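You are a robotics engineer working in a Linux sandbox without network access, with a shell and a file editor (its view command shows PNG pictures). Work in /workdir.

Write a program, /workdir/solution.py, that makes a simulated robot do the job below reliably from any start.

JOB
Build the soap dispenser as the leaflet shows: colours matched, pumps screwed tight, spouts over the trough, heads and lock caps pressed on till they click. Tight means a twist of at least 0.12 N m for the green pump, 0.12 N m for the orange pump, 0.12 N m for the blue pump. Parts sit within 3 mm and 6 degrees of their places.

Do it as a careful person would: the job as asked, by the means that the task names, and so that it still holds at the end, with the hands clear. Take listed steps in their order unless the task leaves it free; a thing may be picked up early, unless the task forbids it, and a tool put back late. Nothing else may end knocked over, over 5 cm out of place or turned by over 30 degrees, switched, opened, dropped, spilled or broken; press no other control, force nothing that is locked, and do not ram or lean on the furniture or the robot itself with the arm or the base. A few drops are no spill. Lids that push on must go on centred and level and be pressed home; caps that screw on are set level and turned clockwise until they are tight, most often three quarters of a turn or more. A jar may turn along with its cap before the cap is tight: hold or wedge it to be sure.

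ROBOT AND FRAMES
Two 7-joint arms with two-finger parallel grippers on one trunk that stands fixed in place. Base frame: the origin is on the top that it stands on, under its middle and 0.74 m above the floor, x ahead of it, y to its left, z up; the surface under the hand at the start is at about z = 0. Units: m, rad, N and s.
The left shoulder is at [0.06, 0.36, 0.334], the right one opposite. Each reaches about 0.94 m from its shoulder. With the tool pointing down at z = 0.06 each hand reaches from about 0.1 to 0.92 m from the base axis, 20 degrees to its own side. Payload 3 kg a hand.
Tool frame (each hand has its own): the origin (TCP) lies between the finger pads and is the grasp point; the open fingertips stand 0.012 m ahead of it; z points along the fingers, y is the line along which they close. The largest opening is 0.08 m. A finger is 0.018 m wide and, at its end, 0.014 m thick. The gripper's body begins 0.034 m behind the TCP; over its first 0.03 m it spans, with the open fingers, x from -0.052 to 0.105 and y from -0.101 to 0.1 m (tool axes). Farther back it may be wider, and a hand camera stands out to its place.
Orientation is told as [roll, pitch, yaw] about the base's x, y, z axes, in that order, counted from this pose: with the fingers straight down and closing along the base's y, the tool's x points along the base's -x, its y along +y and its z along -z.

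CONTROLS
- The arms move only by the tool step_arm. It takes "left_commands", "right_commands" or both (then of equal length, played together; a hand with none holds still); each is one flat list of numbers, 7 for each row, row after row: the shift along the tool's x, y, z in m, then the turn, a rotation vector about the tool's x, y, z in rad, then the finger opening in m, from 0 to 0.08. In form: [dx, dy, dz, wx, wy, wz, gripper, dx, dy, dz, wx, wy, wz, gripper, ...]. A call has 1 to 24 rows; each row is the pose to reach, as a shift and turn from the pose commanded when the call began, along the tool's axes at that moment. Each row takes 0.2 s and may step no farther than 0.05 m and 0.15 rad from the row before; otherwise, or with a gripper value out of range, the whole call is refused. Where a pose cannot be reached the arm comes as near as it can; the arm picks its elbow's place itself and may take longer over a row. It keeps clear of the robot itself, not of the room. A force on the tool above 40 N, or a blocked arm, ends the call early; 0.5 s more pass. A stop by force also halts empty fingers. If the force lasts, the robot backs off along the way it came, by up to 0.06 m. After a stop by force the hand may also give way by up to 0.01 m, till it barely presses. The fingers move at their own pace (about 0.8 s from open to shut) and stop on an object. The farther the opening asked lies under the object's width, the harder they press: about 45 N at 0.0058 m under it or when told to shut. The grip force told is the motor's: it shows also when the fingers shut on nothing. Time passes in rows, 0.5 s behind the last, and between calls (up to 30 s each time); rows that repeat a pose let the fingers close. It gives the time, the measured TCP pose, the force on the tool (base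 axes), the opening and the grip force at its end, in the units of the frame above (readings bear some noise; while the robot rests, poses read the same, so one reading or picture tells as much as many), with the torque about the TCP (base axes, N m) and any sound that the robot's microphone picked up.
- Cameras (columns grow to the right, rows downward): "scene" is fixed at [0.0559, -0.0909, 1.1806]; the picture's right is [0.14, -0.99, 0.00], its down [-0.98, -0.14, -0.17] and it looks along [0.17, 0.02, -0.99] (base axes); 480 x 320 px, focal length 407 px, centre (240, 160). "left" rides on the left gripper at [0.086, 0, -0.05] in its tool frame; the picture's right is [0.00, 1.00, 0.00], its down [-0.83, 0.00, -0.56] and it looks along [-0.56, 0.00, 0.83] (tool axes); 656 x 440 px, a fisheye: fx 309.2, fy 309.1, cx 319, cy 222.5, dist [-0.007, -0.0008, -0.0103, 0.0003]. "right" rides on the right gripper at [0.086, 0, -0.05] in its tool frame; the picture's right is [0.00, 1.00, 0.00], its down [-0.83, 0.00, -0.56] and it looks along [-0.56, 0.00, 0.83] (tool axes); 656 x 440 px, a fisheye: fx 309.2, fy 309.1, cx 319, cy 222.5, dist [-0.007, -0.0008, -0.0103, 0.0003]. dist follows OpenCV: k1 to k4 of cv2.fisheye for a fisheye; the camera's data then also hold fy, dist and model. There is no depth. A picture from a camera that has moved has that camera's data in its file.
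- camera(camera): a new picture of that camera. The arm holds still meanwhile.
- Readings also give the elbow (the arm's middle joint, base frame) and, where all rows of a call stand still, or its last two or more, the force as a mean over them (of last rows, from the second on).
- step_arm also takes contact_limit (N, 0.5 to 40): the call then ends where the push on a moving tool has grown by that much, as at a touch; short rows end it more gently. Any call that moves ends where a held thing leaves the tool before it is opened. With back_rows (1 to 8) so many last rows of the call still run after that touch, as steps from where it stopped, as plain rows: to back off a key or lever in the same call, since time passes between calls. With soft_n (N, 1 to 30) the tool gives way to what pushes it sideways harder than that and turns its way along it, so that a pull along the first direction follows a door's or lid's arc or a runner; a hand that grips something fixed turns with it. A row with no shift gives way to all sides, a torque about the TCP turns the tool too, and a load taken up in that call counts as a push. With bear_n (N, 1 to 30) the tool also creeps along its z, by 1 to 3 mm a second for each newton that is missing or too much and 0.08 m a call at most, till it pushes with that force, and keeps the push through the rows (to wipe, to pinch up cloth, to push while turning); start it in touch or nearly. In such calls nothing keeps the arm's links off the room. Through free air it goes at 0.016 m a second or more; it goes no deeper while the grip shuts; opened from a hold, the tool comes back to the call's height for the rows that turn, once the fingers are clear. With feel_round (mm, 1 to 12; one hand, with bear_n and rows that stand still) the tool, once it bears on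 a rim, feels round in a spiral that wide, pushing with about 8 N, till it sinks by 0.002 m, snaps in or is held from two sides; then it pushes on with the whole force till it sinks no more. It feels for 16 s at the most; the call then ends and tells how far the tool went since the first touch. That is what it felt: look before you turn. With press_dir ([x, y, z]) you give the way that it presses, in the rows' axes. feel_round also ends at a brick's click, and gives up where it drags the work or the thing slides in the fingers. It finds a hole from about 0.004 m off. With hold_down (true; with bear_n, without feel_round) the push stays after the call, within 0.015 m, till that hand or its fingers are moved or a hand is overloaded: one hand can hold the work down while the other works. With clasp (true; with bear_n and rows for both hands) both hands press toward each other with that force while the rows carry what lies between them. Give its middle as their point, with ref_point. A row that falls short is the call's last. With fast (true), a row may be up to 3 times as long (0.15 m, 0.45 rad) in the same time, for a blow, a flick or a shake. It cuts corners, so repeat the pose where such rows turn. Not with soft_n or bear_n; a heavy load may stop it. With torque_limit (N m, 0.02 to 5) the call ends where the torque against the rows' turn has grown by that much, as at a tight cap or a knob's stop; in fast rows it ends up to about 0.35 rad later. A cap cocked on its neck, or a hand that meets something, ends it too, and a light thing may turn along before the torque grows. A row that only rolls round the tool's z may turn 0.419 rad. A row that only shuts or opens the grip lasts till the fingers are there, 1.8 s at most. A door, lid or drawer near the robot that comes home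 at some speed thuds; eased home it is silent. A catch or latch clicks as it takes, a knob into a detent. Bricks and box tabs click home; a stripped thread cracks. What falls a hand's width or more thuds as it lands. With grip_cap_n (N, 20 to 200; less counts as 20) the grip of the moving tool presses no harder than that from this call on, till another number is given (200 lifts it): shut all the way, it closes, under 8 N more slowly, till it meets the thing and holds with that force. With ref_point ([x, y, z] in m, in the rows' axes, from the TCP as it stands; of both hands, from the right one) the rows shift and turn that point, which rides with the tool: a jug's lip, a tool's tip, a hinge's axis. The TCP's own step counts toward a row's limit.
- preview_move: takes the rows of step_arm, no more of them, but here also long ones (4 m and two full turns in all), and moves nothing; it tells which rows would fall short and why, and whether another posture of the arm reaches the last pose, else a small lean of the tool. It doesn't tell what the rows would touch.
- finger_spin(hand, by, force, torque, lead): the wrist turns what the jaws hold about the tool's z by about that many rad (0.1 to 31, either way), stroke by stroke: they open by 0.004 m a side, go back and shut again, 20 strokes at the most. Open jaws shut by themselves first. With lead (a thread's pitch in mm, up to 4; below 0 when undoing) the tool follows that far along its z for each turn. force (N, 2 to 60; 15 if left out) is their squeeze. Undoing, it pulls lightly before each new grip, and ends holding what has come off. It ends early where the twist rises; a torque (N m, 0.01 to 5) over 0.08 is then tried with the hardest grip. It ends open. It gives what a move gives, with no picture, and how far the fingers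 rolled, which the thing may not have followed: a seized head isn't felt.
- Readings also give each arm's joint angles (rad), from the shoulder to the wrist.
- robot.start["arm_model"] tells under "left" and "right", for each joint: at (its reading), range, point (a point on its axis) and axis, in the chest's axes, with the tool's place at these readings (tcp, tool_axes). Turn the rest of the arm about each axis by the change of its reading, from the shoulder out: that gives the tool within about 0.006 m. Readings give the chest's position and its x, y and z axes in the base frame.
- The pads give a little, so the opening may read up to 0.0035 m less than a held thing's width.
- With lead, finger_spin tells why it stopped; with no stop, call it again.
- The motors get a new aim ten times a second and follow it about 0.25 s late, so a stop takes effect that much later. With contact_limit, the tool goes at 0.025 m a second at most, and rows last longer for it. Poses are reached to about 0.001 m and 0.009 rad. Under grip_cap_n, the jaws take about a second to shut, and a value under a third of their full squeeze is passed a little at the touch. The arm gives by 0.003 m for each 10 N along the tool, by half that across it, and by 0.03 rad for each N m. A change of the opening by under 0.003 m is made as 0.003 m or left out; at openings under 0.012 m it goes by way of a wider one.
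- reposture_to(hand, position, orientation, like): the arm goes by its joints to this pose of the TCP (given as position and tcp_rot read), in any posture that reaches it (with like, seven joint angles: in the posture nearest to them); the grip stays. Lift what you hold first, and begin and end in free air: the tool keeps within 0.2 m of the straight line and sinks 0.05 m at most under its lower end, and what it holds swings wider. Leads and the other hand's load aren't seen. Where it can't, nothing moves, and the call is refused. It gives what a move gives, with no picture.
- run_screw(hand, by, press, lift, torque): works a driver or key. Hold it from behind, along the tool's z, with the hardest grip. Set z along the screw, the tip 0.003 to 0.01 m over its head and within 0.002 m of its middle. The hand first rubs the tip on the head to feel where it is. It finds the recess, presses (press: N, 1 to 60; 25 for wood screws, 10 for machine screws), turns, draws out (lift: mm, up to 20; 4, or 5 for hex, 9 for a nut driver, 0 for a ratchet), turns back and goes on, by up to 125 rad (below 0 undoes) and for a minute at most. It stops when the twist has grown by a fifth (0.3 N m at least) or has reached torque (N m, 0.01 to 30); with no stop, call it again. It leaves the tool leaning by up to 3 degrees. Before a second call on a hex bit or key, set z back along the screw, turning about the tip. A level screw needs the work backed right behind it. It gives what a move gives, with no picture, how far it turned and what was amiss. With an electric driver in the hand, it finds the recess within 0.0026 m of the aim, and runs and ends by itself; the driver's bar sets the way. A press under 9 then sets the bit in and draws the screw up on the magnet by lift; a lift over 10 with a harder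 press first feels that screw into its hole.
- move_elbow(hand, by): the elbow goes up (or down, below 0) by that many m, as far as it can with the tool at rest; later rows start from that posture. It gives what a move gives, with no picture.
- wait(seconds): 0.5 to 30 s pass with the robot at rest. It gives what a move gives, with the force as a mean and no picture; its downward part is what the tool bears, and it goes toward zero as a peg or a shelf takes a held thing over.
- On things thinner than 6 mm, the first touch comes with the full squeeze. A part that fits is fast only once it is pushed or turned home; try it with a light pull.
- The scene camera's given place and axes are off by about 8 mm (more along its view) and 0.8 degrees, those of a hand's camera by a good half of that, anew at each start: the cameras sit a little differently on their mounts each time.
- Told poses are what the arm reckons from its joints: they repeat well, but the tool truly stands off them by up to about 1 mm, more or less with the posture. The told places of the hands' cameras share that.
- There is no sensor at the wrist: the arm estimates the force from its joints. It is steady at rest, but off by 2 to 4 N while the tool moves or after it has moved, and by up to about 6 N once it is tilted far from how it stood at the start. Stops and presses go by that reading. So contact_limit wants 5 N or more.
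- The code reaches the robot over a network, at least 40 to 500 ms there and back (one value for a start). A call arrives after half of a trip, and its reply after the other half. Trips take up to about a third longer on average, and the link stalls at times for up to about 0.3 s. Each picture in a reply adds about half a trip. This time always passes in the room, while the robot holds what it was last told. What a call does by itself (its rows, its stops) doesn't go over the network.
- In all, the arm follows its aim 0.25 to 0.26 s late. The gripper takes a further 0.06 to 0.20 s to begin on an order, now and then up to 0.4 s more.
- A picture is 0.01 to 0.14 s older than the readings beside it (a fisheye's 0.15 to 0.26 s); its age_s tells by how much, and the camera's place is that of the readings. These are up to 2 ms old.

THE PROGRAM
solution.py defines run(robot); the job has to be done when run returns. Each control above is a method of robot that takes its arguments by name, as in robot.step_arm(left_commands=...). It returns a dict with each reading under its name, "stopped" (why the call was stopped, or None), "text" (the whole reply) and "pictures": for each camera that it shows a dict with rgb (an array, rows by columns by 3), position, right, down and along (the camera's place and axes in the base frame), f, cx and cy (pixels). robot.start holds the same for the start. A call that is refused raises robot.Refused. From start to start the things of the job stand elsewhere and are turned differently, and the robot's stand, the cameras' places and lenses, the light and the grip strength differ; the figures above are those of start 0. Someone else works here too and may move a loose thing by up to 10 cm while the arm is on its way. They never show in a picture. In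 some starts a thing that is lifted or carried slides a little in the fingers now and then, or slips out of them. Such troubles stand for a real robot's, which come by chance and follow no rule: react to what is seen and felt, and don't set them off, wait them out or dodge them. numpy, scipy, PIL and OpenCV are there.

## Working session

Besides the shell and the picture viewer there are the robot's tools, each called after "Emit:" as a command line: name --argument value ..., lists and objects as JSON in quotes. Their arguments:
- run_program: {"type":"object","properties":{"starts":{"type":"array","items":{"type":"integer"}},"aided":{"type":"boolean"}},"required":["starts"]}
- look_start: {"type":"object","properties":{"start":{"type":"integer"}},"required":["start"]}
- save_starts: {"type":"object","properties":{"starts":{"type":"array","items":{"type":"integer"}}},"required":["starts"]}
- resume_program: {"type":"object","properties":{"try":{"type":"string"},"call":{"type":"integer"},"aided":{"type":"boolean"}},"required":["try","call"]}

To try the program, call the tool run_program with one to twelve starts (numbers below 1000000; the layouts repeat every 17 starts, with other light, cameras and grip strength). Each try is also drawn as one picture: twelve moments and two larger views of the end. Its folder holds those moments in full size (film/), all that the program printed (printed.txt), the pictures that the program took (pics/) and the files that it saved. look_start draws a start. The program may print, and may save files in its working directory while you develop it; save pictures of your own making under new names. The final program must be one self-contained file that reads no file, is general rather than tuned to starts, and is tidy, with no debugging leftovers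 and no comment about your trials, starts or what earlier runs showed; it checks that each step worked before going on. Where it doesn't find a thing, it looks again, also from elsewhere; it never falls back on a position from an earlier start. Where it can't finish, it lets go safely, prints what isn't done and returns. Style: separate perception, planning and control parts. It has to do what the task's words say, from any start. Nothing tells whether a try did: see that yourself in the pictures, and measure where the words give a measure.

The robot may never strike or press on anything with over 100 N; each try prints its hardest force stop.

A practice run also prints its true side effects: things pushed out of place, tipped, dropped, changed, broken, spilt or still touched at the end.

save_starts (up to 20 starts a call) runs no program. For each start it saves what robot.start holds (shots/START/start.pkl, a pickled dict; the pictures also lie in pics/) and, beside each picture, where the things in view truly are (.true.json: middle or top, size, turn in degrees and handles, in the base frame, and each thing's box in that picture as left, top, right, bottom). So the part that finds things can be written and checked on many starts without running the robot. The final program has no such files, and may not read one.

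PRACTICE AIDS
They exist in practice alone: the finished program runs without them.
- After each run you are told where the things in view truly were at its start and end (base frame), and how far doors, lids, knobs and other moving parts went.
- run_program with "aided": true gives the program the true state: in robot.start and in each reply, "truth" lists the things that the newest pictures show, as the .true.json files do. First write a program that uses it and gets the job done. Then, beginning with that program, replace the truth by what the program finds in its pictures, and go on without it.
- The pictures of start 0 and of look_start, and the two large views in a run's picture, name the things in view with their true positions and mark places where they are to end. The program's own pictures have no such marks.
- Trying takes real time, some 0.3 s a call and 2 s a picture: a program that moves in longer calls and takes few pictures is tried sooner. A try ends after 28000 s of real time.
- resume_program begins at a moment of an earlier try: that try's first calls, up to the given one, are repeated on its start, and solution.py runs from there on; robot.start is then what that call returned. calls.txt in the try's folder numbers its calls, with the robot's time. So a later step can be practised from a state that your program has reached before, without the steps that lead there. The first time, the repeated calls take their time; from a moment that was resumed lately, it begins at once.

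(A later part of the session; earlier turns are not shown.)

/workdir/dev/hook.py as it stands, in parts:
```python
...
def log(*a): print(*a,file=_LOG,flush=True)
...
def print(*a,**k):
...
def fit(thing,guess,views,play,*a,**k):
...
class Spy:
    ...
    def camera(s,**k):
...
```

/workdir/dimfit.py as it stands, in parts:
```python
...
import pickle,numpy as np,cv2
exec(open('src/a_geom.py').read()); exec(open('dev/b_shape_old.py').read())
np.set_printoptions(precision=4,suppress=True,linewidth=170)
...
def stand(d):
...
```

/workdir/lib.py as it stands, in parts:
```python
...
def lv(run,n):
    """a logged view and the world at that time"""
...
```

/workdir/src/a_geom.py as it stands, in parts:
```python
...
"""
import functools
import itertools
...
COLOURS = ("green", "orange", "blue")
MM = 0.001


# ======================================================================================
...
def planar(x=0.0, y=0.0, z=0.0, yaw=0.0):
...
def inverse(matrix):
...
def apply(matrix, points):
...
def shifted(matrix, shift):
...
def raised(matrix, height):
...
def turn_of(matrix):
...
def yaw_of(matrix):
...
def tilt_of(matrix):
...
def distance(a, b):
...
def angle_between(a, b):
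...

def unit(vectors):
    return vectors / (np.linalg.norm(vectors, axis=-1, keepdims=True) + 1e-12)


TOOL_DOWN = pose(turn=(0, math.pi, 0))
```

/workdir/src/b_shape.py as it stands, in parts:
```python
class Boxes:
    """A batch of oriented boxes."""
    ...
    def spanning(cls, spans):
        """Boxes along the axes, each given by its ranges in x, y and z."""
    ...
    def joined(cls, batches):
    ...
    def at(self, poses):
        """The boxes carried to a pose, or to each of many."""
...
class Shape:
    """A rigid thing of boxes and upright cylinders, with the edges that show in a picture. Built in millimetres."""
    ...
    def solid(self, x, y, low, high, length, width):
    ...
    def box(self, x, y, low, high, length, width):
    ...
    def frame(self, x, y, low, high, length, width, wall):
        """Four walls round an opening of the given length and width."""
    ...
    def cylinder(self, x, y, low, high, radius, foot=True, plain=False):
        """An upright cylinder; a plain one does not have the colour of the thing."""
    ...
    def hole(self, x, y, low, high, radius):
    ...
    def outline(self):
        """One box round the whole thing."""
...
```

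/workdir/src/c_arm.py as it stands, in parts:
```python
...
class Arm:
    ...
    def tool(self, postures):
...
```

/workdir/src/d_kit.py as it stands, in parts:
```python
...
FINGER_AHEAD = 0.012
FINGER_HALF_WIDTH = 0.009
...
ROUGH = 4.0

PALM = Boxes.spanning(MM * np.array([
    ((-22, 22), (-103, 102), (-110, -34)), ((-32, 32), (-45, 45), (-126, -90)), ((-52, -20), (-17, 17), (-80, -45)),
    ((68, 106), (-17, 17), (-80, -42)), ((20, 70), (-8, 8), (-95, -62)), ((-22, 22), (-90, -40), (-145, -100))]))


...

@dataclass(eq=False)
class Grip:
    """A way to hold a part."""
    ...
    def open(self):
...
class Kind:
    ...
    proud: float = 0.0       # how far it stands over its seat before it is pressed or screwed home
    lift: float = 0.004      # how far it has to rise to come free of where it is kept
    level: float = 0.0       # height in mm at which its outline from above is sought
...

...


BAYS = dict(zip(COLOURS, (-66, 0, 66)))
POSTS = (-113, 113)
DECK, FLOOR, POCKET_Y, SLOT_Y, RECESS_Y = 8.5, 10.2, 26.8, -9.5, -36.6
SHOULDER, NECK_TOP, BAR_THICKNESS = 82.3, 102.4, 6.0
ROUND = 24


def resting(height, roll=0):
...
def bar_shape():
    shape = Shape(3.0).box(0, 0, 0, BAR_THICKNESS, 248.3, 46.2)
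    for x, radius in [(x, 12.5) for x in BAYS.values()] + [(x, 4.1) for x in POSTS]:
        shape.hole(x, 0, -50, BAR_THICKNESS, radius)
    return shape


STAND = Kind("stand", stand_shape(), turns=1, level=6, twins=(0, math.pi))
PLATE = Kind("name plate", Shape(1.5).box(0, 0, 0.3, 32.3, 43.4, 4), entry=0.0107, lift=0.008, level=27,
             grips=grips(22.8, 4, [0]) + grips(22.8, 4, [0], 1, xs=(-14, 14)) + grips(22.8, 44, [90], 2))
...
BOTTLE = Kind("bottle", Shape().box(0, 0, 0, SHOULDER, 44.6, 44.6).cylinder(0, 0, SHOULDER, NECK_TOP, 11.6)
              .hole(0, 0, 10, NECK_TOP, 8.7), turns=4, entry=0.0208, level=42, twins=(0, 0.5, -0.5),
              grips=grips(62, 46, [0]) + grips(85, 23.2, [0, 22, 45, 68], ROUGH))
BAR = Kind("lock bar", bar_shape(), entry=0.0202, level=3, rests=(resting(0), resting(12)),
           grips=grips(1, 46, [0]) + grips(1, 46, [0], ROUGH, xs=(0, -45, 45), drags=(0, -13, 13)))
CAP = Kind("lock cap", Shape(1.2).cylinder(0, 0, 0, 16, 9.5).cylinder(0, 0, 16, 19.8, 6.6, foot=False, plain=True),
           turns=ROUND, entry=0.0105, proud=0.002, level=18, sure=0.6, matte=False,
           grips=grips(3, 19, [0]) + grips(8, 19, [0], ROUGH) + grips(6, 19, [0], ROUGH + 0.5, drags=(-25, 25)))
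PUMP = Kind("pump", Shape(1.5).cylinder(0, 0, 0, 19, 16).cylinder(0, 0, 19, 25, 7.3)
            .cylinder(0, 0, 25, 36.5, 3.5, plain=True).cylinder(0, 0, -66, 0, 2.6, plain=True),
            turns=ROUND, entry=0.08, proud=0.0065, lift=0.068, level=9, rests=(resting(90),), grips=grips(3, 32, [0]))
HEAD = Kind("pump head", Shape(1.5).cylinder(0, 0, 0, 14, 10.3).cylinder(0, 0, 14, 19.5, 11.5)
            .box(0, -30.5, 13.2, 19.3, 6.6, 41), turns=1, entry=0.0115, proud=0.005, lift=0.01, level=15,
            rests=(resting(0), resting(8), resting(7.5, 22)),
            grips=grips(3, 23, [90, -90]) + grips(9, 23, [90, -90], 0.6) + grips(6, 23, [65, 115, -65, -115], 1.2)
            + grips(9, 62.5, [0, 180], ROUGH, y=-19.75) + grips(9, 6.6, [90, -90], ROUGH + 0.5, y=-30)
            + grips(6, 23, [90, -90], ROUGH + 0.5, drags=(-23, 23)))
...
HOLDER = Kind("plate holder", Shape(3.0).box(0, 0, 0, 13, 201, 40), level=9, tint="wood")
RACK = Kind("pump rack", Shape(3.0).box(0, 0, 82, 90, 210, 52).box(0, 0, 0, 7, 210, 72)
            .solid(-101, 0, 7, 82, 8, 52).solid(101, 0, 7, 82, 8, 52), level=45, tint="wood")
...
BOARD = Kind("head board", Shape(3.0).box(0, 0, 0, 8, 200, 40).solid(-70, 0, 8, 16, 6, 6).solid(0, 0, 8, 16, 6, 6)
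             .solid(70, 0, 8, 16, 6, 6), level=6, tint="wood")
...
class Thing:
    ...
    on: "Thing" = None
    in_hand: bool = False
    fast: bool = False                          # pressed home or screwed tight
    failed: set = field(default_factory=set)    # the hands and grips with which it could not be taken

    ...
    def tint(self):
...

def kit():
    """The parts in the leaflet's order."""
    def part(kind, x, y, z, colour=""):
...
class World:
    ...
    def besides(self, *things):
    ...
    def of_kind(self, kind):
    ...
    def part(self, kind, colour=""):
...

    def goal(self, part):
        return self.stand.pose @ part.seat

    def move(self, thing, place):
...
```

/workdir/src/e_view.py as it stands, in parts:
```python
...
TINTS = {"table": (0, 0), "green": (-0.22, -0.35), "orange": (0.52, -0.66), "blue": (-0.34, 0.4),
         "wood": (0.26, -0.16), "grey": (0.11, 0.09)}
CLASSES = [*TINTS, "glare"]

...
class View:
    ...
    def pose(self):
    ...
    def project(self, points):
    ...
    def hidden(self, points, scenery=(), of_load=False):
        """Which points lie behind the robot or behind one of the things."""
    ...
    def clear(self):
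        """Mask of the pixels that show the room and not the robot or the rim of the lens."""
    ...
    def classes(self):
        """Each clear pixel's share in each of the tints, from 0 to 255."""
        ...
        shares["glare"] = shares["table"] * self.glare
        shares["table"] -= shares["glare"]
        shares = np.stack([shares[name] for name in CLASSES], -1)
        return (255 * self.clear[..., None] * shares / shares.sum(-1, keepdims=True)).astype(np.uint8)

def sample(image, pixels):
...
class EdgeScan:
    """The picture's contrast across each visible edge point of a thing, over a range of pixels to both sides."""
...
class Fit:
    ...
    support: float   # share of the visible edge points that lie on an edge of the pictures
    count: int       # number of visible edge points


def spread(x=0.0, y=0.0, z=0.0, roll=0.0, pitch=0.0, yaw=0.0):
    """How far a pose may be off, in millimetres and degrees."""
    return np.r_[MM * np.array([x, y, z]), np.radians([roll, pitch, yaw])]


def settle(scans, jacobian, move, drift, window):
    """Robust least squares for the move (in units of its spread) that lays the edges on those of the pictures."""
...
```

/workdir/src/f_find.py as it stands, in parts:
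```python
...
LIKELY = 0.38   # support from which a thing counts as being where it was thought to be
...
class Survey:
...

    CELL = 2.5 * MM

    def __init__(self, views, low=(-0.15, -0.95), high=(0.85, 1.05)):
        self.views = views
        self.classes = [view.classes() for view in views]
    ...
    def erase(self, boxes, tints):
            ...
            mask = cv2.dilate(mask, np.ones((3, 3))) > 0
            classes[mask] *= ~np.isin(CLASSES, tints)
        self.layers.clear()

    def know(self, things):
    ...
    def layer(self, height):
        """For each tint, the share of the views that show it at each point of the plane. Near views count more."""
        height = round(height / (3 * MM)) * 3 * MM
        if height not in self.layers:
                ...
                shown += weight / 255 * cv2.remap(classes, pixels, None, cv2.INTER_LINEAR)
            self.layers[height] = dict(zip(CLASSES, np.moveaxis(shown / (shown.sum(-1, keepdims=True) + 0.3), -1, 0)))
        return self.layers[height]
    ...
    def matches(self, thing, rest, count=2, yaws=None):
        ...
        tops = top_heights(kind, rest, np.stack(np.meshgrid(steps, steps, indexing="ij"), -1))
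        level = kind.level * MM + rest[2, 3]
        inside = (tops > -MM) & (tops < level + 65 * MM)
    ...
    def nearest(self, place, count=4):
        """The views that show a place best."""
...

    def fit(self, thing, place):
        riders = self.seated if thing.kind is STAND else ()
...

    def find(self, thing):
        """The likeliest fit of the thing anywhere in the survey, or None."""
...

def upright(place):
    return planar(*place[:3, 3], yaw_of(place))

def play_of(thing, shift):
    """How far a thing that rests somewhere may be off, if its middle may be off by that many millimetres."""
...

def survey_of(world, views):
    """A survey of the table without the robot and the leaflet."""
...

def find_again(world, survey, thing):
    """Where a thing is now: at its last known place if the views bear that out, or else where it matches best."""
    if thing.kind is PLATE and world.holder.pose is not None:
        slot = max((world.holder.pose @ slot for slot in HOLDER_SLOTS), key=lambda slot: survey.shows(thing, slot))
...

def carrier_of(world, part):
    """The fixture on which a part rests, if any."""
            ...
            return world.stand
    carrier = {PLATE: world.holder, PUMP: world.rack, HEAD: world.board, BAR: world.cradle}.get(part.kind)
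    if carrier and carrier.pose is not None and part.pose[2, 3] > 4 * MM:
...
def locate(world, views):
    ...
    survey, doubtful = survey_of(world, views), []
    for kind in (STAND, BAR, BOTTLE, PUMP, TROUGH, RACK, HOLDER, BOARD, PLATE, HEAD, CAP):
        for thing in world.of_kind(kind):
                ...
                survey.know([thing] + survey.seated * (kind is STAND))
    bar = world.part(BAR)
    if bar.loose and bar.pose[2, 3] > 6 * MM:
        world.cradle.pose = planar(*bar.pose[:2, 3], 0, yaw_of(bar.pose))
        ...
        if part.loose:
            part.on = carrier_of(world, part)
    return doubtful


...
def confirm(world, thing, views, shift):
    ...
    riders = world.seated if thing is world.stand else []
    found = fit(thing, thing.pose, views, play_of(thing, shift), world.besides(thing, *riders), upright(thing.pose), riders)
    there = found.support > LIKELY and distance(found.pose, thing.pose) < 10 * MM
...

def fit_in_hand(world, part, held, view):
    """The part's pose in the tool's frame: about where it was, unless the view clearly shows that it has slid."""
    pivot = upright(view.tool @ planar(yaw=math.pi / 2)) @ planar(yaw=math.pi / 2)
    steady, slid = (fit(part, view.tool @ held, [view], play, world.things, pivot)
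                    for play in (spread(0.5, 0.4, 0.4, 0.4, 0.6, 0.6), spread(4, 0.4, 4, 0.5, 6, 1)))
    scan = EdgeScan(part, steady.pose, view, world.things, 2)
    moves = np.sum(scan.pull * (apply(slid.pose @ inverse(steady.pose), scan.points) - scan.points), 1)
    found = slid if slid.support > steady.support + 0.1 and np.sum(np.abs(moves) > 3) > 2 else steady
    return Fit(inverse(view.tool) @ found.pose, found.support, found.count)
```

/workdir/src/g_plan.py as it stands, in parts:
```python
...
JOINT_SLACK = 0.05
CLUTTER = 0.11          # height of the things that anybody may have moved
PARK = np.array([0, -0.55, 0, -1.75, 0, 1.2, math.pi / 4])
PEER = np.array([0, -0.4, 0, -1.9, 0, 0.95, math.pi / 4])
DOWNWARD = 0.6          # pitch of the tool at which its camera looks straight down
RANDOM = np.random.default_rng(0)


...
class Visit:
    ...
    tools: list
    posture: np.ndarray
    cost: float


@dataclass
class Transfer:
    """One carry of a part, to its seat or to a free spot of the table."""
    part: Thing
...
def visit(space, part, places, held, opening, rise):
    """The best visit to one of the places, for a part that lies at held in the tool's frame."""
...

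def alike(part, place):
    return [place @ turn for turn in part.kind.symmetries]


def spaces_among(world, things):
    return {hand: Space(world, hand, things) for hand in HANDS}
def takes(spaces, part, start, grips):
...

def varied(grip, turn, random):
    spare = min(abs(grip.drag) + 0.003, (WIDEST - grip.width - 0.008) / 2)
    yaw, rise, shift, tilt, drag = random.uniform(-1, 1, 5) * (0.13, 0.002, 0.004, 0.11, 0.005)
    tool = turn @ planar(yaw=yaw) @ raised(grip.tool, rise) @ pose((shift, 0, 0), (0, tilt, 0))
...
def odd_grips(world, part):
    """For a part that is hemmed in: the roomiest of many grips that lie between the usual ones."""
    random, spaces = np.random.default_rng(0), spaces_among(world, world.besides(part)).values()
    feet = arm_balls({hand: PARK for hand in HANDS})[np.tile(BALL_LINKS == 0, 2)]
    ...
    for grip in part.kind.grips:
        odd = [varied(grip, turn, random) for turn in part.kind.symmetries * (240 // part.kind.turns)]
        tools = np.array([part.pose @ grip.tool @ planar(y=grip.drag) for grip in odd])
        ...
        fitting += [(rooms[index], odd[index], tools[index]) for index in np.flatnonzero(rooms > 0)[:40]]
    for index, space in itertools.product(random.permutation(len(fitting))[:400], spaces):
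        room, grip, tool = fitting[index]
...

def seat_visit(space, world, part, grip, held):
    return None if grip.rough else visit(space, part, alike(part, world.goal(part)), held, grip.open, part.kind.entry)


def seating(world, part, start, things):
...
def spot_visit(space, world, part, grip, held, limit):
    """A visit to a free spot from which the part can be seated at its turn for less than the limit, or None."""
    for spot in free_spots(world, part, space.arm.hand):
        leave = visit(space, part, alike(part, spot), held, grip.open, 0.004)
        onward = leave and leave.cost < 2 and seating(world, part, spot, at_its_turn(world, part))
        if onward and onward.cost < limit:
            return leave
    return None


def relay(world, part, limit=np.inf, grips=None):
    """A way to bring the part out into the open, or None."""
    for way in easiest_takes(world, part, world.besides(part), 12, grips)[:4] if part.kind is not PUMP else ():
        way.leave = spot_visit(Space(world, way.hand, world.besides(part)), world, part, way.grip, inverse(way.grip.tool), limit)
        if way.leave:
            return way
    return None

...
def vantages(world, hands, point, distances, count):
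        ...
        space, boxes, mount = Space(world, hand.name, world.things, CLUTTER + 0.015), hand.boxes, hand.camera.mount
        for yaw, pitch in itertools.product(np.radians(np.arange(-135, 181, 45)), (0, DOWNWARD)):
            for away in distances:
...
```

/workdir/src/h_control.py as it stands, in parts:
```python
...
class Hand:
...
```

View /workdir/pics/a.png

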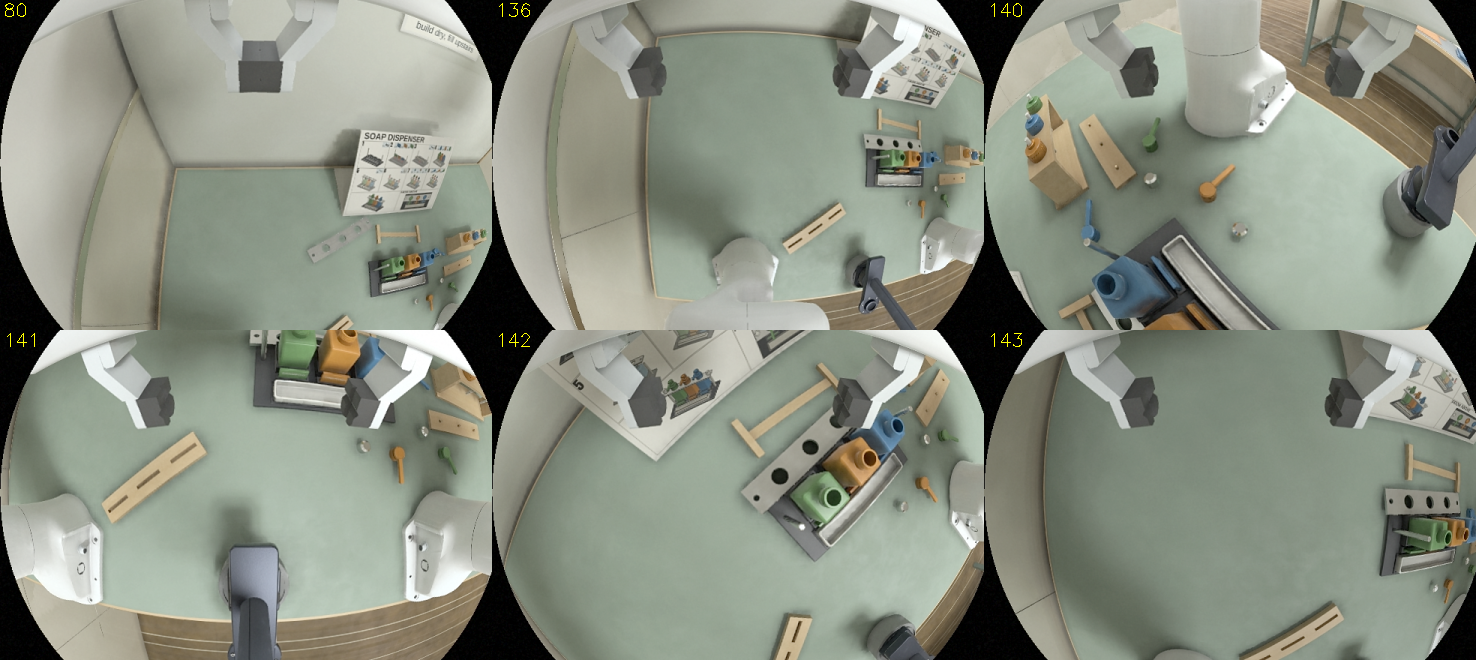

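```bash
cd /workdir; cat > t49.py <<'EOF'
from lib import *
import re,collections
# z bias of fits at the take looks
def cases(name):
    out=[]
    for f in sorted(glob.glob('runs/029_start*/log.txt')):
        L=open(f).read().split('\n')
        for i,l in enumerate(L):
            m=re.match(r'== t=([\d.]+) .* take (.*?) (left|right) grip#(-?\d+)',l)
            if m and m[2].endswith(name):
                vs=[]
                for k in L[i+1:i+14]:
                    if k.startswith('   took') or k.startswith('=='): break
                    q=re.match(r'     fit v(\d+) '+m[2]+' 1.0.* (\S+)/',k)
                    if q and float(q[2])>0.4: vs.append(int(q[1]))
                if len(vs)==2: out.append((f[:-8],m[2],vs))
    return out
def test(name,kind=None,C=None):
    R=[]
    for run,full,vs in C or cases(name):
        row=[]
        for n in vs:
            v,w=lv(run,n); p=min([p for p in w.parts if str(p)==full and p.pose is not None],key=lambda p:distance(p.pose,v.tool))
            if kind: p.kind=kind
            z0=min([r[2,3] for r in p.kind.rests]+[0.006]*(name=='plate'),key=lambda z:abs(z-p.pose[2,3]+0.001)); P=p.pose.copy(); P[2,3]=z0
            f=fit(p,P,[v],spread(2,2,1.5,0,0,0 if p.kind.turns==ROUND else 1),w.besides(p),upright(P)); f=fit(p,f.pose,[v],spread(1,1,1.5,0,0,0 if p.kind.turns==ROUND else .5),w.besides(p),upright(P))
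            row+=[(f.pose[2,3]-z0)*1000,f.support]
        R.append(row)
    R=np.array(R); print(name,len(R),'far z %.2f+-%.2f sup %.2f   near z %.2f+-%.2f sup %.2f'%(R[:,0].mean(),R[:,0].std(),R[:,1].mean(),R[:,2].mean(),R[:,2].std(),R[:,3].mean()),flush=True)
if __name__=='__main__':
    for name in ('bar','plate','trough','bottle','cap','pump','head'): test(name)
EOF
python3 t49.py
```

```text
bar 29 far z 1.39+-0.56 sup 0.89   near z 1.16+-0.43 sup 0.83
plate 31 far z -0.29+-0.40 sup 0.82   near z 0.17+-0.73 sup 0.81
trough 9 far z -0.18+-1.00 sup 0.98   near z 0.39+-0.45 sup 0.87
bottle 22 far z -0.24+-0.96 sup 0.70   near z -0.55+-0.87 sup 0.62
cap 9 far z -0.96+-0.76 sup 0.73   near z -0.98+-0.78 sup 0.75
pump 11 far z -0.12+-0.43 sup 0.77   near z -0.04+-0.59 sup 0.78
head 16 far z 0.24+-1.16 sup 0.73   near z 0.14+-0.92 sup 0.69/workdir/t49.py:14: SyntaxWarning: invalid escape sequence '\S'
  q=re.match(r'     fit v(\d+) '+m[2]+' 1.0.* (\S+)/',k)
```

```bash
cd /workdir; cat > t50.py <<'EOF'
from t49 import *
def bar(L,W,lo,hi,r1,r2):
    s=Shape(3.0).box(0,0,lo,hi,L,W)
    for x,r in [(x,r1) for x in BAYS.values()]+[(x,r2) for x in POSTS]: s.hole(x,0,-50,hi,r)
    return replace(BAR,shape=s)
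C=cases('bar')[::2]
for a in ((248.3,46.2,0,6,12.5,4.1),(249,46.8,0,6,12.5,4.1),(248.3,46.2,0,7,12.5,4.1),(248.3,46.2,1,7,12.5,4.1),(248.3,46.6,0,6.5,12.5,4.1),(248.3,46.2,0,6,13,4.5),(248.3,46.2,0,6,12.1,4.1)):
    print(a,end=' '); test('bar',bar(*a),C)
C=cases('cap')
for a in ((16,9.5,19.8,6.6),(15,9.5,18.8,6.6),(15,9.3,18.8,6.4),(15.5,9.3,19,6.6)):
    print(a,end=' '); test('cap',replace(CAP,shape=Shape(1.2).cylinder(0,0,0,a[0],a[1]).cylinder(0,0,a[0],a[2],a[3],foot=False,plain=True)),C)
C=cases('bottle')
for a in ((0,82.3,44.6,102.4,11.6,8.7),(0.7,81.6,44.6,102,11.6,8.7),(0.7,81.4,44.6,101.7,11.6,8.7),(0.7,81.4,44.2,101.7,11.4,8.7),(0.7,81.4,45,101.7,11.4,8.7)):
    print(a,end=' '); test('bottle',replace(BOTTLE,shape=Shape().box(0,0,a[0],a[1],a[2],a[2]).cylinder(0,0,a[1],a[3],a[4]).hole(0,0,10,a[3],a[5])),C)
EOF
python3 -W ignore t50.py
```

```text
(248.3, 46.2, 0, 6, 12.5, 4.1) bar 15 far z 1.48+-0.72 sup 0.89   near z 1.17+-0.45 sup 0.83
(249, 46.8, 0, 6, 12.5, 4.1) bar 15 far z 0.28+-0.60 sup 0.89   near z 0.15+-0.64 sup 0.80
(248.3, 46.2, 0, 7, 12.5, 4.1) bar 15 far z 0.35+-0.65 sup 0.90   near z 0.15+-0.43 sup 0.82
(248.3, 46.2, 1, 7, 12.5, 4.1) bar 15 far z 0.49+-0.73 sup 0.89   near z 0.17+-0.45 sup 0.83
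(248.3, 46.6, 0, 6.5, 12.5, 4.1) bar 15 far z 0.29+-0.60 sup 0.91   near z 0.01+-0.54 sup 0.81
(248.3, 46.2, 0, 6, 13, 4.5) bar 15 far z 1.20+-0.75 sup 0.89   near z 1.02+-0.49 sup 0.95
(248.3, 46.2, 0, 6, 12.1, 4.1) bar 15 far z 1.67+-0.69 sup 0.81   near z 1.20+-0.47 sup 0.80
(16, 9.5, 19.8, 6.6) cap 9 far z -0.96+-0.76 sup 0.73   near z -0.98+-0.78 sup 0.75
(15, 9.5, 18.8, 6.6) cap 9 far z -0.60+-0.62 sup 0.69   near z -0.24+-0.79 sup 0.72
(15, 9.3, 18.8, 6.4) cap 9 far z 0.20+-0.67 sup 0.73   near z 1.08+-1.14 sup 0.72
(15.5, 9.3, 19, 6.6) cap 9 far z -0.10+-0.63 sup 0.73   near z 0.71+-1.02 sup 0.69
(0, 82.3, 44.6, 102.4, 11.6, 8.7) bottle 22 far z -0.24+-0.96 sup 0.70   near z -0.55+-0.87 sup 0.62
(0.7, 81.6, 44.6, 102, 11.6, 8.7) bottle 22 far z 0.18+-0.96 sup 0.71   near z -0.11+-1.04 sup 0.63
(0.7, 81.4, 44.6, 101.7, 11.6, 8.7) bottle 22 far z 0.46+-0.95 sup 0.72   near z 0.18+-1.04 sup 0.62
(0.7, 81.4, 44.2, 101.7, 11.4, 8.7) bottle 22 far z 1.55+-1.08 sup 0.72   near z 0.95+-1.12 sup 0.65
(0.7, 81.4, 45, 101.7, 11.4, 8.7) bottle 22 far z -0.36+-0.92 sup 0.70   near z -0.73+-1.23 sup 0.56
```

```bash
cd /workdir; cat > t50.py <<'EOF'
from t49 import *
def bar(L,W,lo,hi,r1,r2):
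    s=Shape(3.0).box(0,0,lo,hi,L,W)
    for x,r in [(x,r1) for x in BAYS.values()]+[(x,r2) for x in POSTS]: s.hole(x,0,-50,hi,r)
    return replace(BAR,shape=s)
C=cases('bar')[::2]
for a in ((248.4,46.4,0,6.4,13,4.5),(248.4,46.4,0,6.4,12.8,4.3),(248.4,46.4,0,6.4,13.2,4.7),(248.4,46.4,0,6.4,13,4.2),(248.4,46.2,0,6.8,12.9,4.4)):
    print(a,end=' '); test('bar',bar(*a),C)
EOF
python3 -W ignore t50.py; python3 t45.py 2>&1 | tail -3; cat t45.py
```

```text
(248.4, 46.4, 0, 6.4, 13, 4.5) bar 15 far z 0.45+-0.64 sup 0.92   near z 0.38+-0.47 sup 0.96
(248.4, 46.4, 0, 6.4, 12.8, 4.3) bar 15 far z 0.51+-0.57 sup 0.94   near z 0.40+-0.45 sup 0.92
(248.4, 46.4, 0, 6.4, 13.2, 4.7) bar 15 far z 0.43+-0.76 sup 0.85   near z 0.30+-0.52 sup 0.88
(248.4, 46.4, 0, 6.4, 13, 4.2) bar 15 far z 0.45+-0.63 sup 0.92   near z 0.37+-0.46 sup 0.94
(248.4, 46.2, 0, 6.8, 12.9, 4.4) bar 15 far z 0.32+-0.68 sup 0.92   near z 0.20+-0.44 sup 0.96
from lib import *
c=[]
for run in sorted(glob.glob('runs/029_start*')):
    for f in glob.glob(run+'/v*.pkl'):
        d=pickle.load(open(f,'rb')); eye=(d['tool']@d['mount'])
        for t in d['truth'] or []:
            if 'name plate' in t['name'] and t['tilt']<10:
                P=planar(*t['centre'],np.radians(t['yaw'])); e=apply(inverse(P),eye[:3,3]); r=np.linalg.norm(e)
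                q=apply(inverse(eye),t['centre'])
                if q[2]/r>0.75 and 0.021<t['centre'][2]<0.1 and abs(e[1])/r>0.45: c.append((abs(e[1])/r**3,e[1]>0,t['name'],run,d['n'],P))
ims=[]
for side in(False,True):
    for col in COLOURS:
        for _,s,name,run,n,P in sorted([x for x in c if x[1]==side and x[2].startswith(col)],key=lambda x:-x[0])[:2]:
            v,w=lv(run,n); sg=1 if side else -1
            X,Z=np.meshgrid(np.linspace(0.028,-0.028,336)*sg,np.linspace(0.02,-0.02,240))
            im=cv2.remap(v.rgb,v.project(apply(P,np.stack([X,0*X+0.002*sg,Z],-1))).astype(np.float32),None,cv2.INTER_CUBIC)
            im=(255*(im/255.)**0.7).astype(np.uint8)[...,::-1].copy(); cv2.putText(im,f"{'+y' if side else '-y'} {run[-2:]} v{n}",(3,14),0,0.5,(0,255,255)); ims.append(im)
sheet(ims,6)
```

View /workdir/pics/a.png

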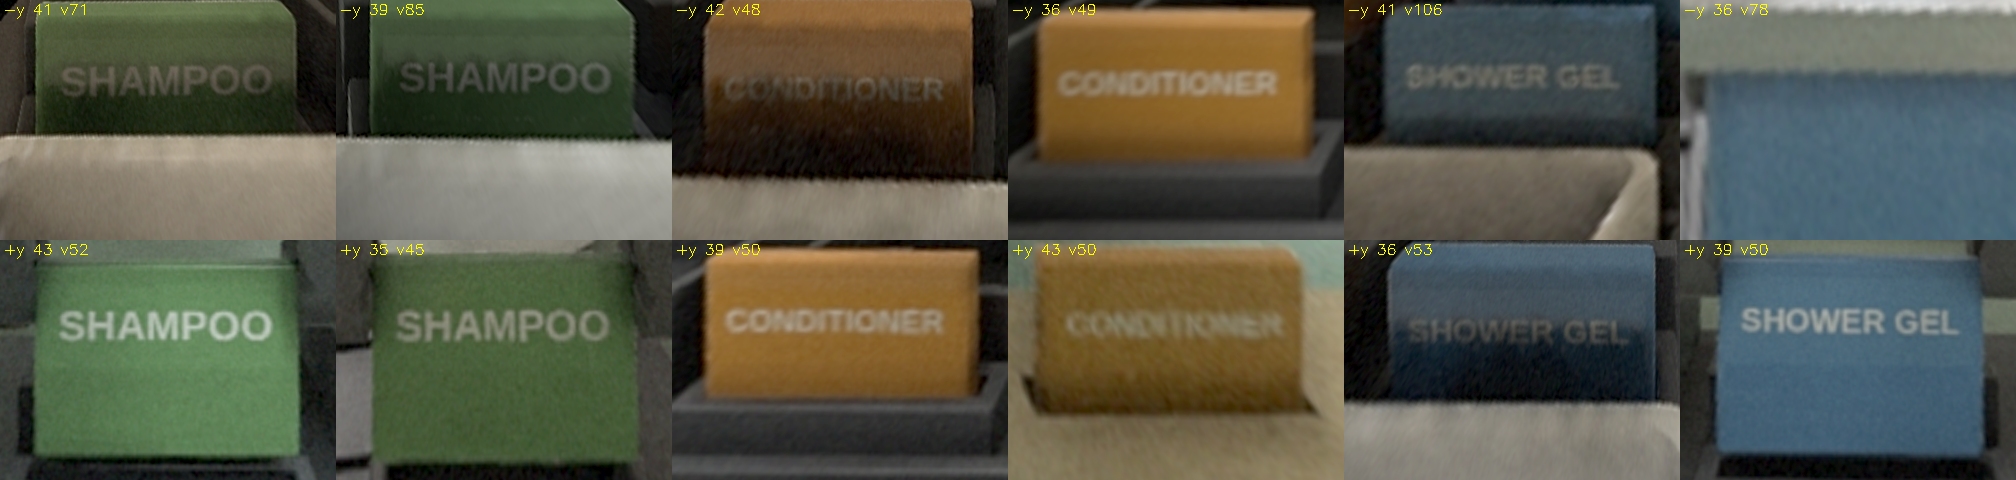

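```bash
cd /workdir; cp -r src dev/src_ctx7; python3 - <<'EOF'
import re
def sub(f,a,b,n=1):
    s=open(f).read(); assert s.count(a)>=1,(f,a); assert n!=1 or s.count(a)==1,(f,a,s.count(a)); open(f,'w').write(s.replace(a,b))
# ---- geometry
f='src/a_geom.py'
sub(f,'import functools','import copy\nimport functools')
sub(f,'MM = 0.001\n','MM = 0.001\nRANDOM = np.random.default_rng(0)\n')
sub(f,'def unit(vectors):','''def spread(x=0.0, y=0.0, z=0.0, roll=0.0, pitch=0.0, yaw=0.0):
    """How far a pose may be off, in millimetres and degrees."""
    return np.r_[MM * np.array([x, y, z]), np.radians([roll, pitch, yaw])]


def unit(vectors):''')
f='src/e_view.py'
sub(f,'''def spread(x=0.0, y=0.0, z=0.0, roll=0.0, pitch=0.0, yaw=0.0):
    """How far a pose may be off, in millimetres and degrees."""
    return np.r_[MM * np.array([x, y, z]), np.radians([roll, pitch, yaw])]


''','')
sub(f,'CLASSES = [*TINTS, "glare"]','CLASSES = [*TINTS, "glare", "known"]')
sub(f,'''        shares["table"] -= shares["glare"]
''','''        shares["table"] -= shares["glare"]
        shares["known"] = np.zeros_like(self.glare)
''')
# ---- kit
f='src/d_kit.py'
sub(f,'''PALM = Boxes.spanning(MM * np.array([
    ((-22, 22), (-103, 102), (-110, -34)), ((-32, 32), (-45, 45), (-126, -90)), ((-52, -20), (-17, 17), (-80, -45)),
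    ((68, 106), (-17, 17), (-80, -42)), ((20, 70), (-8, 8), (-95, -62)), ((-22, 22), (-90, -40), (-145, -100))]))
''','''GRIPPER_BODY = Boxes.spanning(MM * np.array([
    ((-22, 22), (-103, 102), (-110, -34)), ((-32, 32), (-45, 45), (-126, -90)), ((-52, -20), (-17, 17), (-80, -45)),
    ((20, 85), (-8, 8), (-95, -62)), ((-22, 22), (-90, -40), (-145, -100))]))
CAMERA_BODY = Boxes.spanning(MM * np.array([((-26, 8.6), (-17, 17), (-25.5, -2))])).at(pose((0.086, 0, -0.05), (0, -0.594, 0)))
PALM = Boxes.joined([GRIPPER_BODY, CAMERA_BODY])
''')
sub(f,'''@dataclass(eq=False)
class Kind:''','''def edge_grips(cost, *leans):
    """Grips across the short edges of a plate that may lie flat; each by its tilt and by its height on the plate."""
    tools = [planar(0, 0, height * MM, math.pi / 2) @ TOOL_DOWN @ pose(turn=(0, math.radians(tilt), 0)) for tilt, height in leans]
    reaches = [FINGER_AHEAD * abs(tool[1, 2]) + FINGER_HALF_WIDTH * abs(tool[1, 0]) for tool in tools]
    return [Grip(shifted(tool, (0, np.sign(tool[1, 2]) * (MM - reach), 0)), 44 * MM, cost, 0.0) for tool, reach in zip(tools, reaches)]


@dataclass(eq=False)
class Kind:''')
sub(f,'''    lift: float = 0.004 ''','''    fall: float = 0.0        # how far over its seat it may be let go
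    give: tuple = (0, 0, 3)  # how it may move between the fingers, as for spread
    lift: float = 0.004 ''')
sub(f,'Shape(3.0).box(0, 0, 0, BAR_THICKNESS, 248.3, 46.2)','Shape(3.0).box(0, 0, 0, 6.7, 248.4, 46.3)')
sub(f,'''[(x, 12.5) for x in BAYS.values()] + [(x, 4.1) for x in POSTS]:
        shape.hole(x, 0, -50, BAR_THICKNESS, radius)''','''[(x, 12.9) for x in BAYS.values()] + [(x, 4.4) for x in POSTS]:
        shape.hole(x, 0, -50, 6.7, radius)''')
s=open(f).read(); a=s.index('PLATE = Kind('); b=s.index('PUMP = Kind(')
s=s[:a]+'''FLAT = resting(2, 90)
RIGHTING = edge_grips(ROUGH, (57, 24.5), (-39, 28.5))     # they take a flat plate and leave it standing
PLATE = Kind("name plate", Shape(1.5).box(0, 0, 0.3, 32.3, 43.4, 4), entry=0.0107, fall=0.004, give=(3, 0, 4, 0, 5), lift=0.008,
             level=27, rests=(resting(0), FLAT),
             grips=grips(17.5, 4, [0]) + grips(22.8, 4, [0], 0.8) + grips(17.5, 4, [0], 1, xs=(-14, 14)) + grips(22.8, 44, [90], 2)
             + RIGHTING + edge_grips(ROUGH + 2, (90, 16), (-90, 16), (72, 14), (-72, 14)))
TROUGH = Kind("trough", Shape(3.0).frame(0, 0, 0, 16.9, 184.6, 26.5, 2.85).solid(0, 0, 0, 2, 185, 27), entry=0.005,
              give=(3, 0, 4, 0, 4, 0.3), level=9,
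              grips=grips(5.2, 2.7, [0, 180], y=-14.65) + grips(5.2, 2.7, [0, 180], 1, xs=(-45, 45), y=-14.65)
              + grips(5.2, 2.7, [90], 2, xs=(-93.65, 93.65)) + grips(3, 32, [0], ROUGH, xs=(0, -45, 45, -80, 80)))
BOTTLE = Kind("bottle", Shape().box(0, 0, 0.7, 81.5, 44.6, 44.6).cylinder(0, 0, 81.5, 102, 11.6).hole(0, 0, 10, 102, 8.7),
              turns=4, entry=0.0208, level=42, twins=(0, 0.5, -0.5),
              grips=grips(70, 46, [0]) + grips(85, 23.2, [0, 22, 45, 68], ROUGH))
BAR = Kind("lock bar", bar_shape(), entry=0.0202, fall=0.0065, give=(3, 0, 4, 0, 5, 0.3), level=3, rests=(resting(0), resting(12)),
           grips=grips(-5, 46, [0]) + grips(1, 46, [0], 0.8) + grips(-4, 46, [0], ROUGH, xs=(0, -45, 45), drags=(0, -13, 13))
           + grips(1, 46, [0], ROUGH + 1, xs=(0, -45, 45), drags=(0, -13, 13)))
CAP = Kind("lock cap", Shape(1.2).cylinder(0, 0, 0, 15.4, 9.45).cylinder(0, 0, 15.4, 19.1, 6.6, foot=False, plain=True),
           turns=ROUND, entry=0.0105, proud=0.002, level=18, sure=0.6, matte=False,
           grips=grips(3, 19, [0]) + grips(8, 19, [0], ROUGH) + grips(6, 19, [0], ROUGH + 0.5, drags=(-25, 25)))
'''+s[b:]
open(f,'w').write(s)
sub(f,'SHOULDER, NECK_TOP, BAR_THICKNESS = 82.3, 102.4, 6.0','SHOULDER, BAR_THICKNESS = 82.3, 6.0')
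sub(f,'proud=0.005, lift=0.01, level=15,','proud=0.005, give=(0, 0, 2, 0, 0, 6), lift=0.01, level=15,')
sub(f,'''    in_hand: bool = False
''','''    in_hand: bool = False
    askew: bool = False                         # it has fallen, and may lie any way
''')
sub(f,'''    def goal(self, part):
        return self.stand.pose @ part.seat
''','''    def goal(self, part, like=None):
        """The part's pose in its seat; of those that look the same, the one nearest to the given pose."""
        goals = alike(part, self.stand.pose @ part.seat)
        return goals[0] if like is None else min(goals, key=lambda goal: angle_between(goal, like))
''')
sub(f,'def kit():','''def alike(part, place):
    return [place @ turn for turn in part.kind.symmetries]


def kit():''')
# ---- plan
f='src/g_plan.py'
sub(f,'RANDOM = np.random.default_rng(0)\n','')
sub(f,'''def alike(part, place):
    return [place @ turn for turn in part.kind.symmetries]


''','')
sub(f,'''    posture: np.ndarray
    cost: float


@dataclass
class Transfer''','''    posture: np.ndarray
    cost: float
    short: float = 0.0      # the part is let go that far over its place


@dataclass
class Transfer''')
sub(f,'def varied(grip, turn, random):','def varied(grip, turn):')
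sub(f,'= random.uniform(-1, 1, 5)','= RANDOM.uniform(-1, 1, 5)')
sub(f,'random, spaces = np.random.default_rng(0), spaces_among(world, world.besides(part)).values()','spaces = spaces_among(world, world.besides(part)).values()')
sub(f,'varied(grip, turn, random) for','varied(grip, turn) for')
sub(f,'random.permutation','RANDOM.permutation')
sub(f,'''def seat_visit(space, world, part, grip, held):
    return None if grip.rough else visit(space, part, alike(part, world.goal(part)), held, grip.open, part.kind.entry)
''','''def leaving(space, part, place, grip, held, rise):
    """The best visit that leaves the part at the place, or a little over it where the fingers need the room."""
    for short in sorted({0, part.kind.fall}):
        leave = visit(space, part, alike(part, raised(place, short)), held, grip.open, max(rise - short, 0.004))
        if leave:
            return replace(leave, place=raised(leave.place, -short), short=short)
    return None


def seat_visit(space, world, part, grip, held):
    return None if grip.rough else leaving(space, part, world.goal(part), grip, held, part.kind.entry)
''')
sub(f,'''    """A visit to a free spot from which the part can be seated at its turn for less than the limit, or None."""
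    for spot in free_spots(world, part, space.arm.hand):
        leave = visit(space, part, alike(part, spot), held, grip.open, 0.004)
        onward = leave and leave.cost < 2 and seating(world, part, spot, at_its_turn(world, part))
        if onward and onward.cost < limit:
            return leave
    return None
''','''    """A visit to a free spot from which the part can be seated at its turn for less than the limit, or None.

    A plate that cannot be stood up in this grip is laid flat, so that another grip can.
    """
    spots = list(free_spots(world, part, space.arm.hand))
    for spot in spots:
        leave = leaving(space, part, spot, grip, held, 0)
        onward = leave and leave.cost < 2.5 and seating(world, part, spot, at_its_turn(world, part))
        if onward and onward.cost < limit:
            return leave
    for spot, yaw in itertools.product(spots if part.kind is PLATE else (), (0, math.pi)):
        leave = leaving(space, part, spot @ planar(yaw=yaw) @ FLAT, grip, held, 0)
        if leave and any(way.take.cost < 2 for way in takes(spaces_among(world, world.besides(part)), part, leave.place, RIGHTING)):
            return leave
    return None
''')
sub(f,'np.radians(np.arange(-135, 181, 45)), (0, DOWNWARD)','np.radians(np.arange(-135, 181, 45) + RANDOM.uniform(-15, 15)), (0, DOWNWARD)')
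# ---- find
f='src/f_find.py'
sub(f,'''    CELL = 2.5 * MM

''','''    CELL = 2.5 * MM
    LAYER = 3 * MM

''')
sub(f,'''            classes[mask] *= ~np.isin(CLASSES, tints)
        self.layers.clear()
''','''            erased = classes[mask] * np.isin(CLASSES, tints)
            classes[mask] -= erased
            classes[mask, -1] += erased.sum(1, dtype=np.uint8)
        self.layers.clear()

    def window(self, point, reach):
        """The part of the survey that lies round a point."""
        window = copy.copy(self)
        steps = np.arange(-reach, reach, self.CELL)
        window.cells, window.layers = point[:2] + np.stack(np.meshgrid(steps, steps, indexing="ij"), -1), {}
        return window
''')
sub(f,'height = round(height / (3 * MM)) * 3 * MM','height = round(height / self.LAYER) * self.LAYER')
sub(f,'shown / (shown.sum(-1, keepdims=True) + 0.3)','shown / (shown[..., :-1].sum(-1, keepdims=True) + 0.3)')
sub(f,'level = kind.level * MM + rest[2, 3]','level = apply(rest, (0, 0, kind.level * MM))[2]')
s=open(f).read(); a=s.index('    def fit(self, thing, place):'); b=s.index('    def find(self, thing):')
s=s[:a]+'''    def fit(self, thing, place, shift=3):
        return fit_resting(thing, place, self.nearest(place), shift, self.known, self.seated if thing.kind is STAND else ())

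'''+s[b:]
a=s.index('\ndef upright(place):'); b=s.index('def survey_of(')
s=s[:a]+'''    def tumbled(self, thing):
        """The pose, turned any way, at which the thing is best filled with its tint. Sought by breeding random poses."""
        layers = [self.layer(height) for height in np.arange(0, CLUTTER + 0.03, self.LAYER)]
        volume = np.dstack([(layer[thing.tint] - layer["table"]) / (1 + layer["known"]) for layer in layers])
        origin, voxel = np.r_[self.cells[0, 0], 0], np.array([self.CELL, self.CELL, self.LAYER])
        middle = thing.kind.shape.outline.poses[0]
        body = apply(inverse(middle), RANDOM.permutation(thing.kind.shape.points)[:90])
        body -= 1.5 * MM * np.sign(body)
        odds = np.maximum(volume, 0.001).ravel().astype(float) ** 4
        centres = origin + voxel * np.transpose(np.unravel_index(RANDOM.choice(len(odds), 12000, p=odds / odds.sum()), volume.shape))
        turns = (Rotation.from_rotvec(RANDOM.uniform(-math.pi, math.pi, (12000, 1)) * (0, 0, 1))
                 * Rotation.from_rotvec(RANDOM.normal(size=(12000, 3)) * RANDOM.uniform(0, 1, (12000, 1)) * (1.6, 0.6, 0)))
        for step in MM * np.array([8, 6, 5, 4, 3, 2, 1.5, 1, 0.7, 0]):
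            points = centres[:, None] + body @ turns.as_matrix().swapaxes(1, 2)
            fill = ndimage.map_coordinates(volume, ((points - origin) / voxel).T, order=1, mode="nearest").mean(0)
            parents = np.repeat(np.argsort(50 * np.maximum(-points[..., 2].min(1), 0) - fill)[:150], 30)
            steps = step * RANDOM.normal(size=(len(parents), 6)) * RANDOM.uniform(0, 1, (len(parents), 1))
            centres = centres[parents] + steps[:, :3]
            turns = turns[parents] * Rotation.from_rotvec(steps[:, 3:] / levers(thing))
        return pose(centres[0], turns[0].as_rotvec()) @ inverse(middle)

    def lettering(self, place):
        """How much whiter a plate at the place is where its lettering belongs than it would be upside down."""
        total = 0.0
        for view in self.nearest(place):
            face = math.copysign(2 * MM, apply(inverse(place), view.pose[:3, 3])[1])
            rows = [apply(place, np.linspace((-0.016, face, z), (0.016, face, z), 24)) for z in (0.0107, 0.0217)]
            tints = [sample(view.raw_tint, view.project(row)) - view.camera.table_tint - TINTS["grey"] for row in rows]
            shown = ~view.hidden(rows[0], self.known) & ~view.hidden(rows[1], self.known)
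            total += np.sum((np.linalg.norm(tints[0], axis=1) - np.linalg.norm(tints[1], axis=1))[shown])
        return total


def upright(place):
    return planar(*place[:3, 3], yaw_of(place))


def levers(thing):
    """How far the thing reaches out from each of its three axes."""
    halves = thing.kind.shape.outline.halves[0]
    return np.maximum(np.roll(halves, 1), np.roll(halves, 2))


def turned_over(thing, place, turn):
    """The pose turned about the thing's middle."""
    middle = thing.kind.shape.outline.poses[0]
    return place @ middle @ pose(turn=turn) @ inverse(middle)


def fit_resting(thing, place, views, shift, scenery, riders=()):
    """Fit of a thing that may be off by that many millimetres. Its height and tilt are known, unless it lies askew."""
    turns = np.degrees(shift * MM / levers(thing)) + 0.2
    if thing.askew:
        return fit(thing, place, views, spread(shift, shift, shift, *turns), scenery, place @ thing.kind.shape.outline.poses[0])
    yaw = 0 if thing.kind.turns == ROUND else turns.min()
    found = fit(thing, place, views, spread(shift, shift, 0.5, 0, 0, yaw), scenery, upright(place), riders)
    return replace(found, pose=raised(found.pose, place[2, 3] - found.pose[2, 3]))


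'''+s[b:]
a=s.index('def find_again('); b=s.index('    if thing.kind is PLATE and world.holder')
s=s[:a]+'''def find_fallen(world, survey, part):
    """Where a part lies that has fallen: anywhere in one of its usual ways, or askew near the place where it fell."""
    tumbled = survey.window(part.pose[:3, 3], 0.12 + levers(part).max()).tumbled(part)
    guesses = [turned_over(part, tumbled, (quarter * math.pi / 2, 0, 0)) for quarter in range(4)] + [part.pose, world.goal(part)]
    rough = [survey.fit(part, guess, shift) for guess in guesses if guess[2, 2] > -0.3 for shift in (2, 5)]
    found = survey.fit(part, max(rough, key=lambda fitted: fitted.weight).pose, 1)
    plain = survey.find(replace(part, askew=False))
    if plain and plain.weight > found.weight - 0.07:
        found, part.askew = plain, False
    if part.kind is PLATE and survey.lettering(found.pose) < 0 and tilt_of(found.pose) > 0.2:
        found.pose = turned_over(part, found.pose, (0, math.pi, 0))
    return found


def find_again(world, survey, thing):
    """Where a thing is now: at its last known place if the views bear that out, or else where it matches best."""
    if thing.askew:
        return find_fallen(world, survey, thing)
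'''+s[b:]
a=s.index('def carrier_of('); b=s.index('    carrier = {PLATE')
s=s[:a]+'''def sits(world, part, place):
    """Whether a part at the place is in its seat, if not yet pressed or screwed home."""
    goal = raised(world.goal(part, place), part.kind.proud / 2)
    corners = part.kind.shape.outline.corners()[0]
    off = apply(place, corners) - apply(goal, corners)
    return math.hypot(*off.mean(0)[:2]) < 3 * MM and np.abs(off[:, 2]).max() < part.kind.proud / 2 + 2.8 * MM


def carrier_of(world, part):
    """The fixture on which a part rests, if any."""
    if world.stand.pose is not None and sits(world, part, part.pose):
        return world.stand
'''+s[b:]
a=s.index('    for kind in (STAND, BAR, BOTTLE'); b=s.index('    bar = world.part(BAR)')
s=s[:a]+'''    things = [thing for kind in (STAND, BAR, BOTTLE, PUMP, TROUGH, RACK, HOLDER, BOARD, PLATE, HEAD, CAP)
              for thing in world.of_kind(kind) if not thing.seated and not thing.in_hand]
    for thing in sorted(things, key=lambda thing: thing.askew):
        found = find_again(world, survey, thing)
        if found is None or found.support < thing.kind.sure:
            doubtful.append(thing)
        if found:
            world.move(thing, found.pose)
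            survey.know([thing] + survey.seated * (thing is world.stand))
'''+s[b:]
open(f,'w').write(s)
sub(f,'if bar.loose and bar.pose[2, 3] > 6 * MM:','if bar.loose and not bar.askew and bar.pose[2, 3] > 6 * MM:')
sub(f,'''            part.on = carrier_of(world, part)
    return doubtful
''','''            part.on = None if part in doubtful else carrier_of(world, part)
            if part.seated:
                part.pose, part.askew = world.goal(part, part.pose), False
    return doubtful


def relocate_stand(world, views):
    """Finds the stand near its last known place. Tells whether the views leave no doubt."""
    survey = survey_of(world, views).window(world.stand.pose[:3, 3], 0.28)
    survey.know(world.besides(world.stand, world.leaflet, *world.seated))
    found = find_again(world, survey, world.stand)
    if found.support > STAND.sure + 0.1:
        world.move(world.stand, found.pose)
    return found.support > STAND.sure + 0.1
''')
sub(f,'found = fit(thing, thing.pose, views, play_of(thing, shift), world.besides(thing, *riders), upright(thing.pose), riders)','found = fit_resting(thing, thing.pose, views, shift, world.besides(thing, *riders), riders)')
s=open(f).read(); a=s.index('def fit_in_hand(')
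s=s[:a]+'''def fit_in_hand(world, part, held, view):
    """The part's pose in the tool's frame: about where it was, unless the view clearly shows that it has slid."""
    pivot = upright(view.tool @ planar(yaw=math.pi / 2)) @ planar(yaw=math.pi / 2)
    place, give, blur = view.tool @ held, spread(*part.kind.give), spread(0.5, 0.4, 0.4, 0.4, 0.6, 0.6)
    steady, slid = (fit(part, place, [view], play, world.things, pivot) for play in (blur, np.maximum(blur, give)))
    scan = EdgeScan(part, steady.pose, view, world.things, 2)
    moves = np.sum(scan.pull * (apply(slid.pose @ inverse(steady.pose), scan.points) - scan.points), 1)
    found = slid if slid.support > steady.support + 0.08 and np.sum(np.abs(moves) > 3) > 2 else steady
    move = inverse(pivot) @ found.pose @ inverse(place) @ pivot
    move = pose(*np.split(np.r_[move[:3, 3], turn_of(move)] * (give > 0), 2))
    return replace(found, pose=inverse(view.tool) @ pivot @ move @ inverse(pivot) @ place)


def fit_in_seat(world, part, view):
    """Where the view shows a part that should be in its seat, or None."""
    tilts = np.degrees(1.5 * MM / levers(part))
    found = fit(part, raised(part.pose, part.kind.proud / 2), [view], spread(0.7, 0.7, 2.5, *tilts[:2], 0.3), world.besides(part))
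    return found.pose if found.support > LIKELY and sits(world, part, found.pose) else None
'''
open(f,'w').write(s)
sub('src/e_view.py','''    count: int       # number of visible edge points
''','''    count: int       # number of visible edge points

    @property
    def weight(self):
        """The support, less where it rests on few points."""
        return self.support * self.count / (self.count + 25)
''')
sub('src/g_plan.py','CLUTTER = 0.11          # height of the things that anybody may have moved\n','')
sub('src/d_kit.py','ROUND = 24\n','ROUND = 24\nCLUTTER = 0.11      # height of the things that anybody may have moved\n')
EOF
grep -n "NECK_TOP\|play_of" src/*.py
```

```text
(no output)
```

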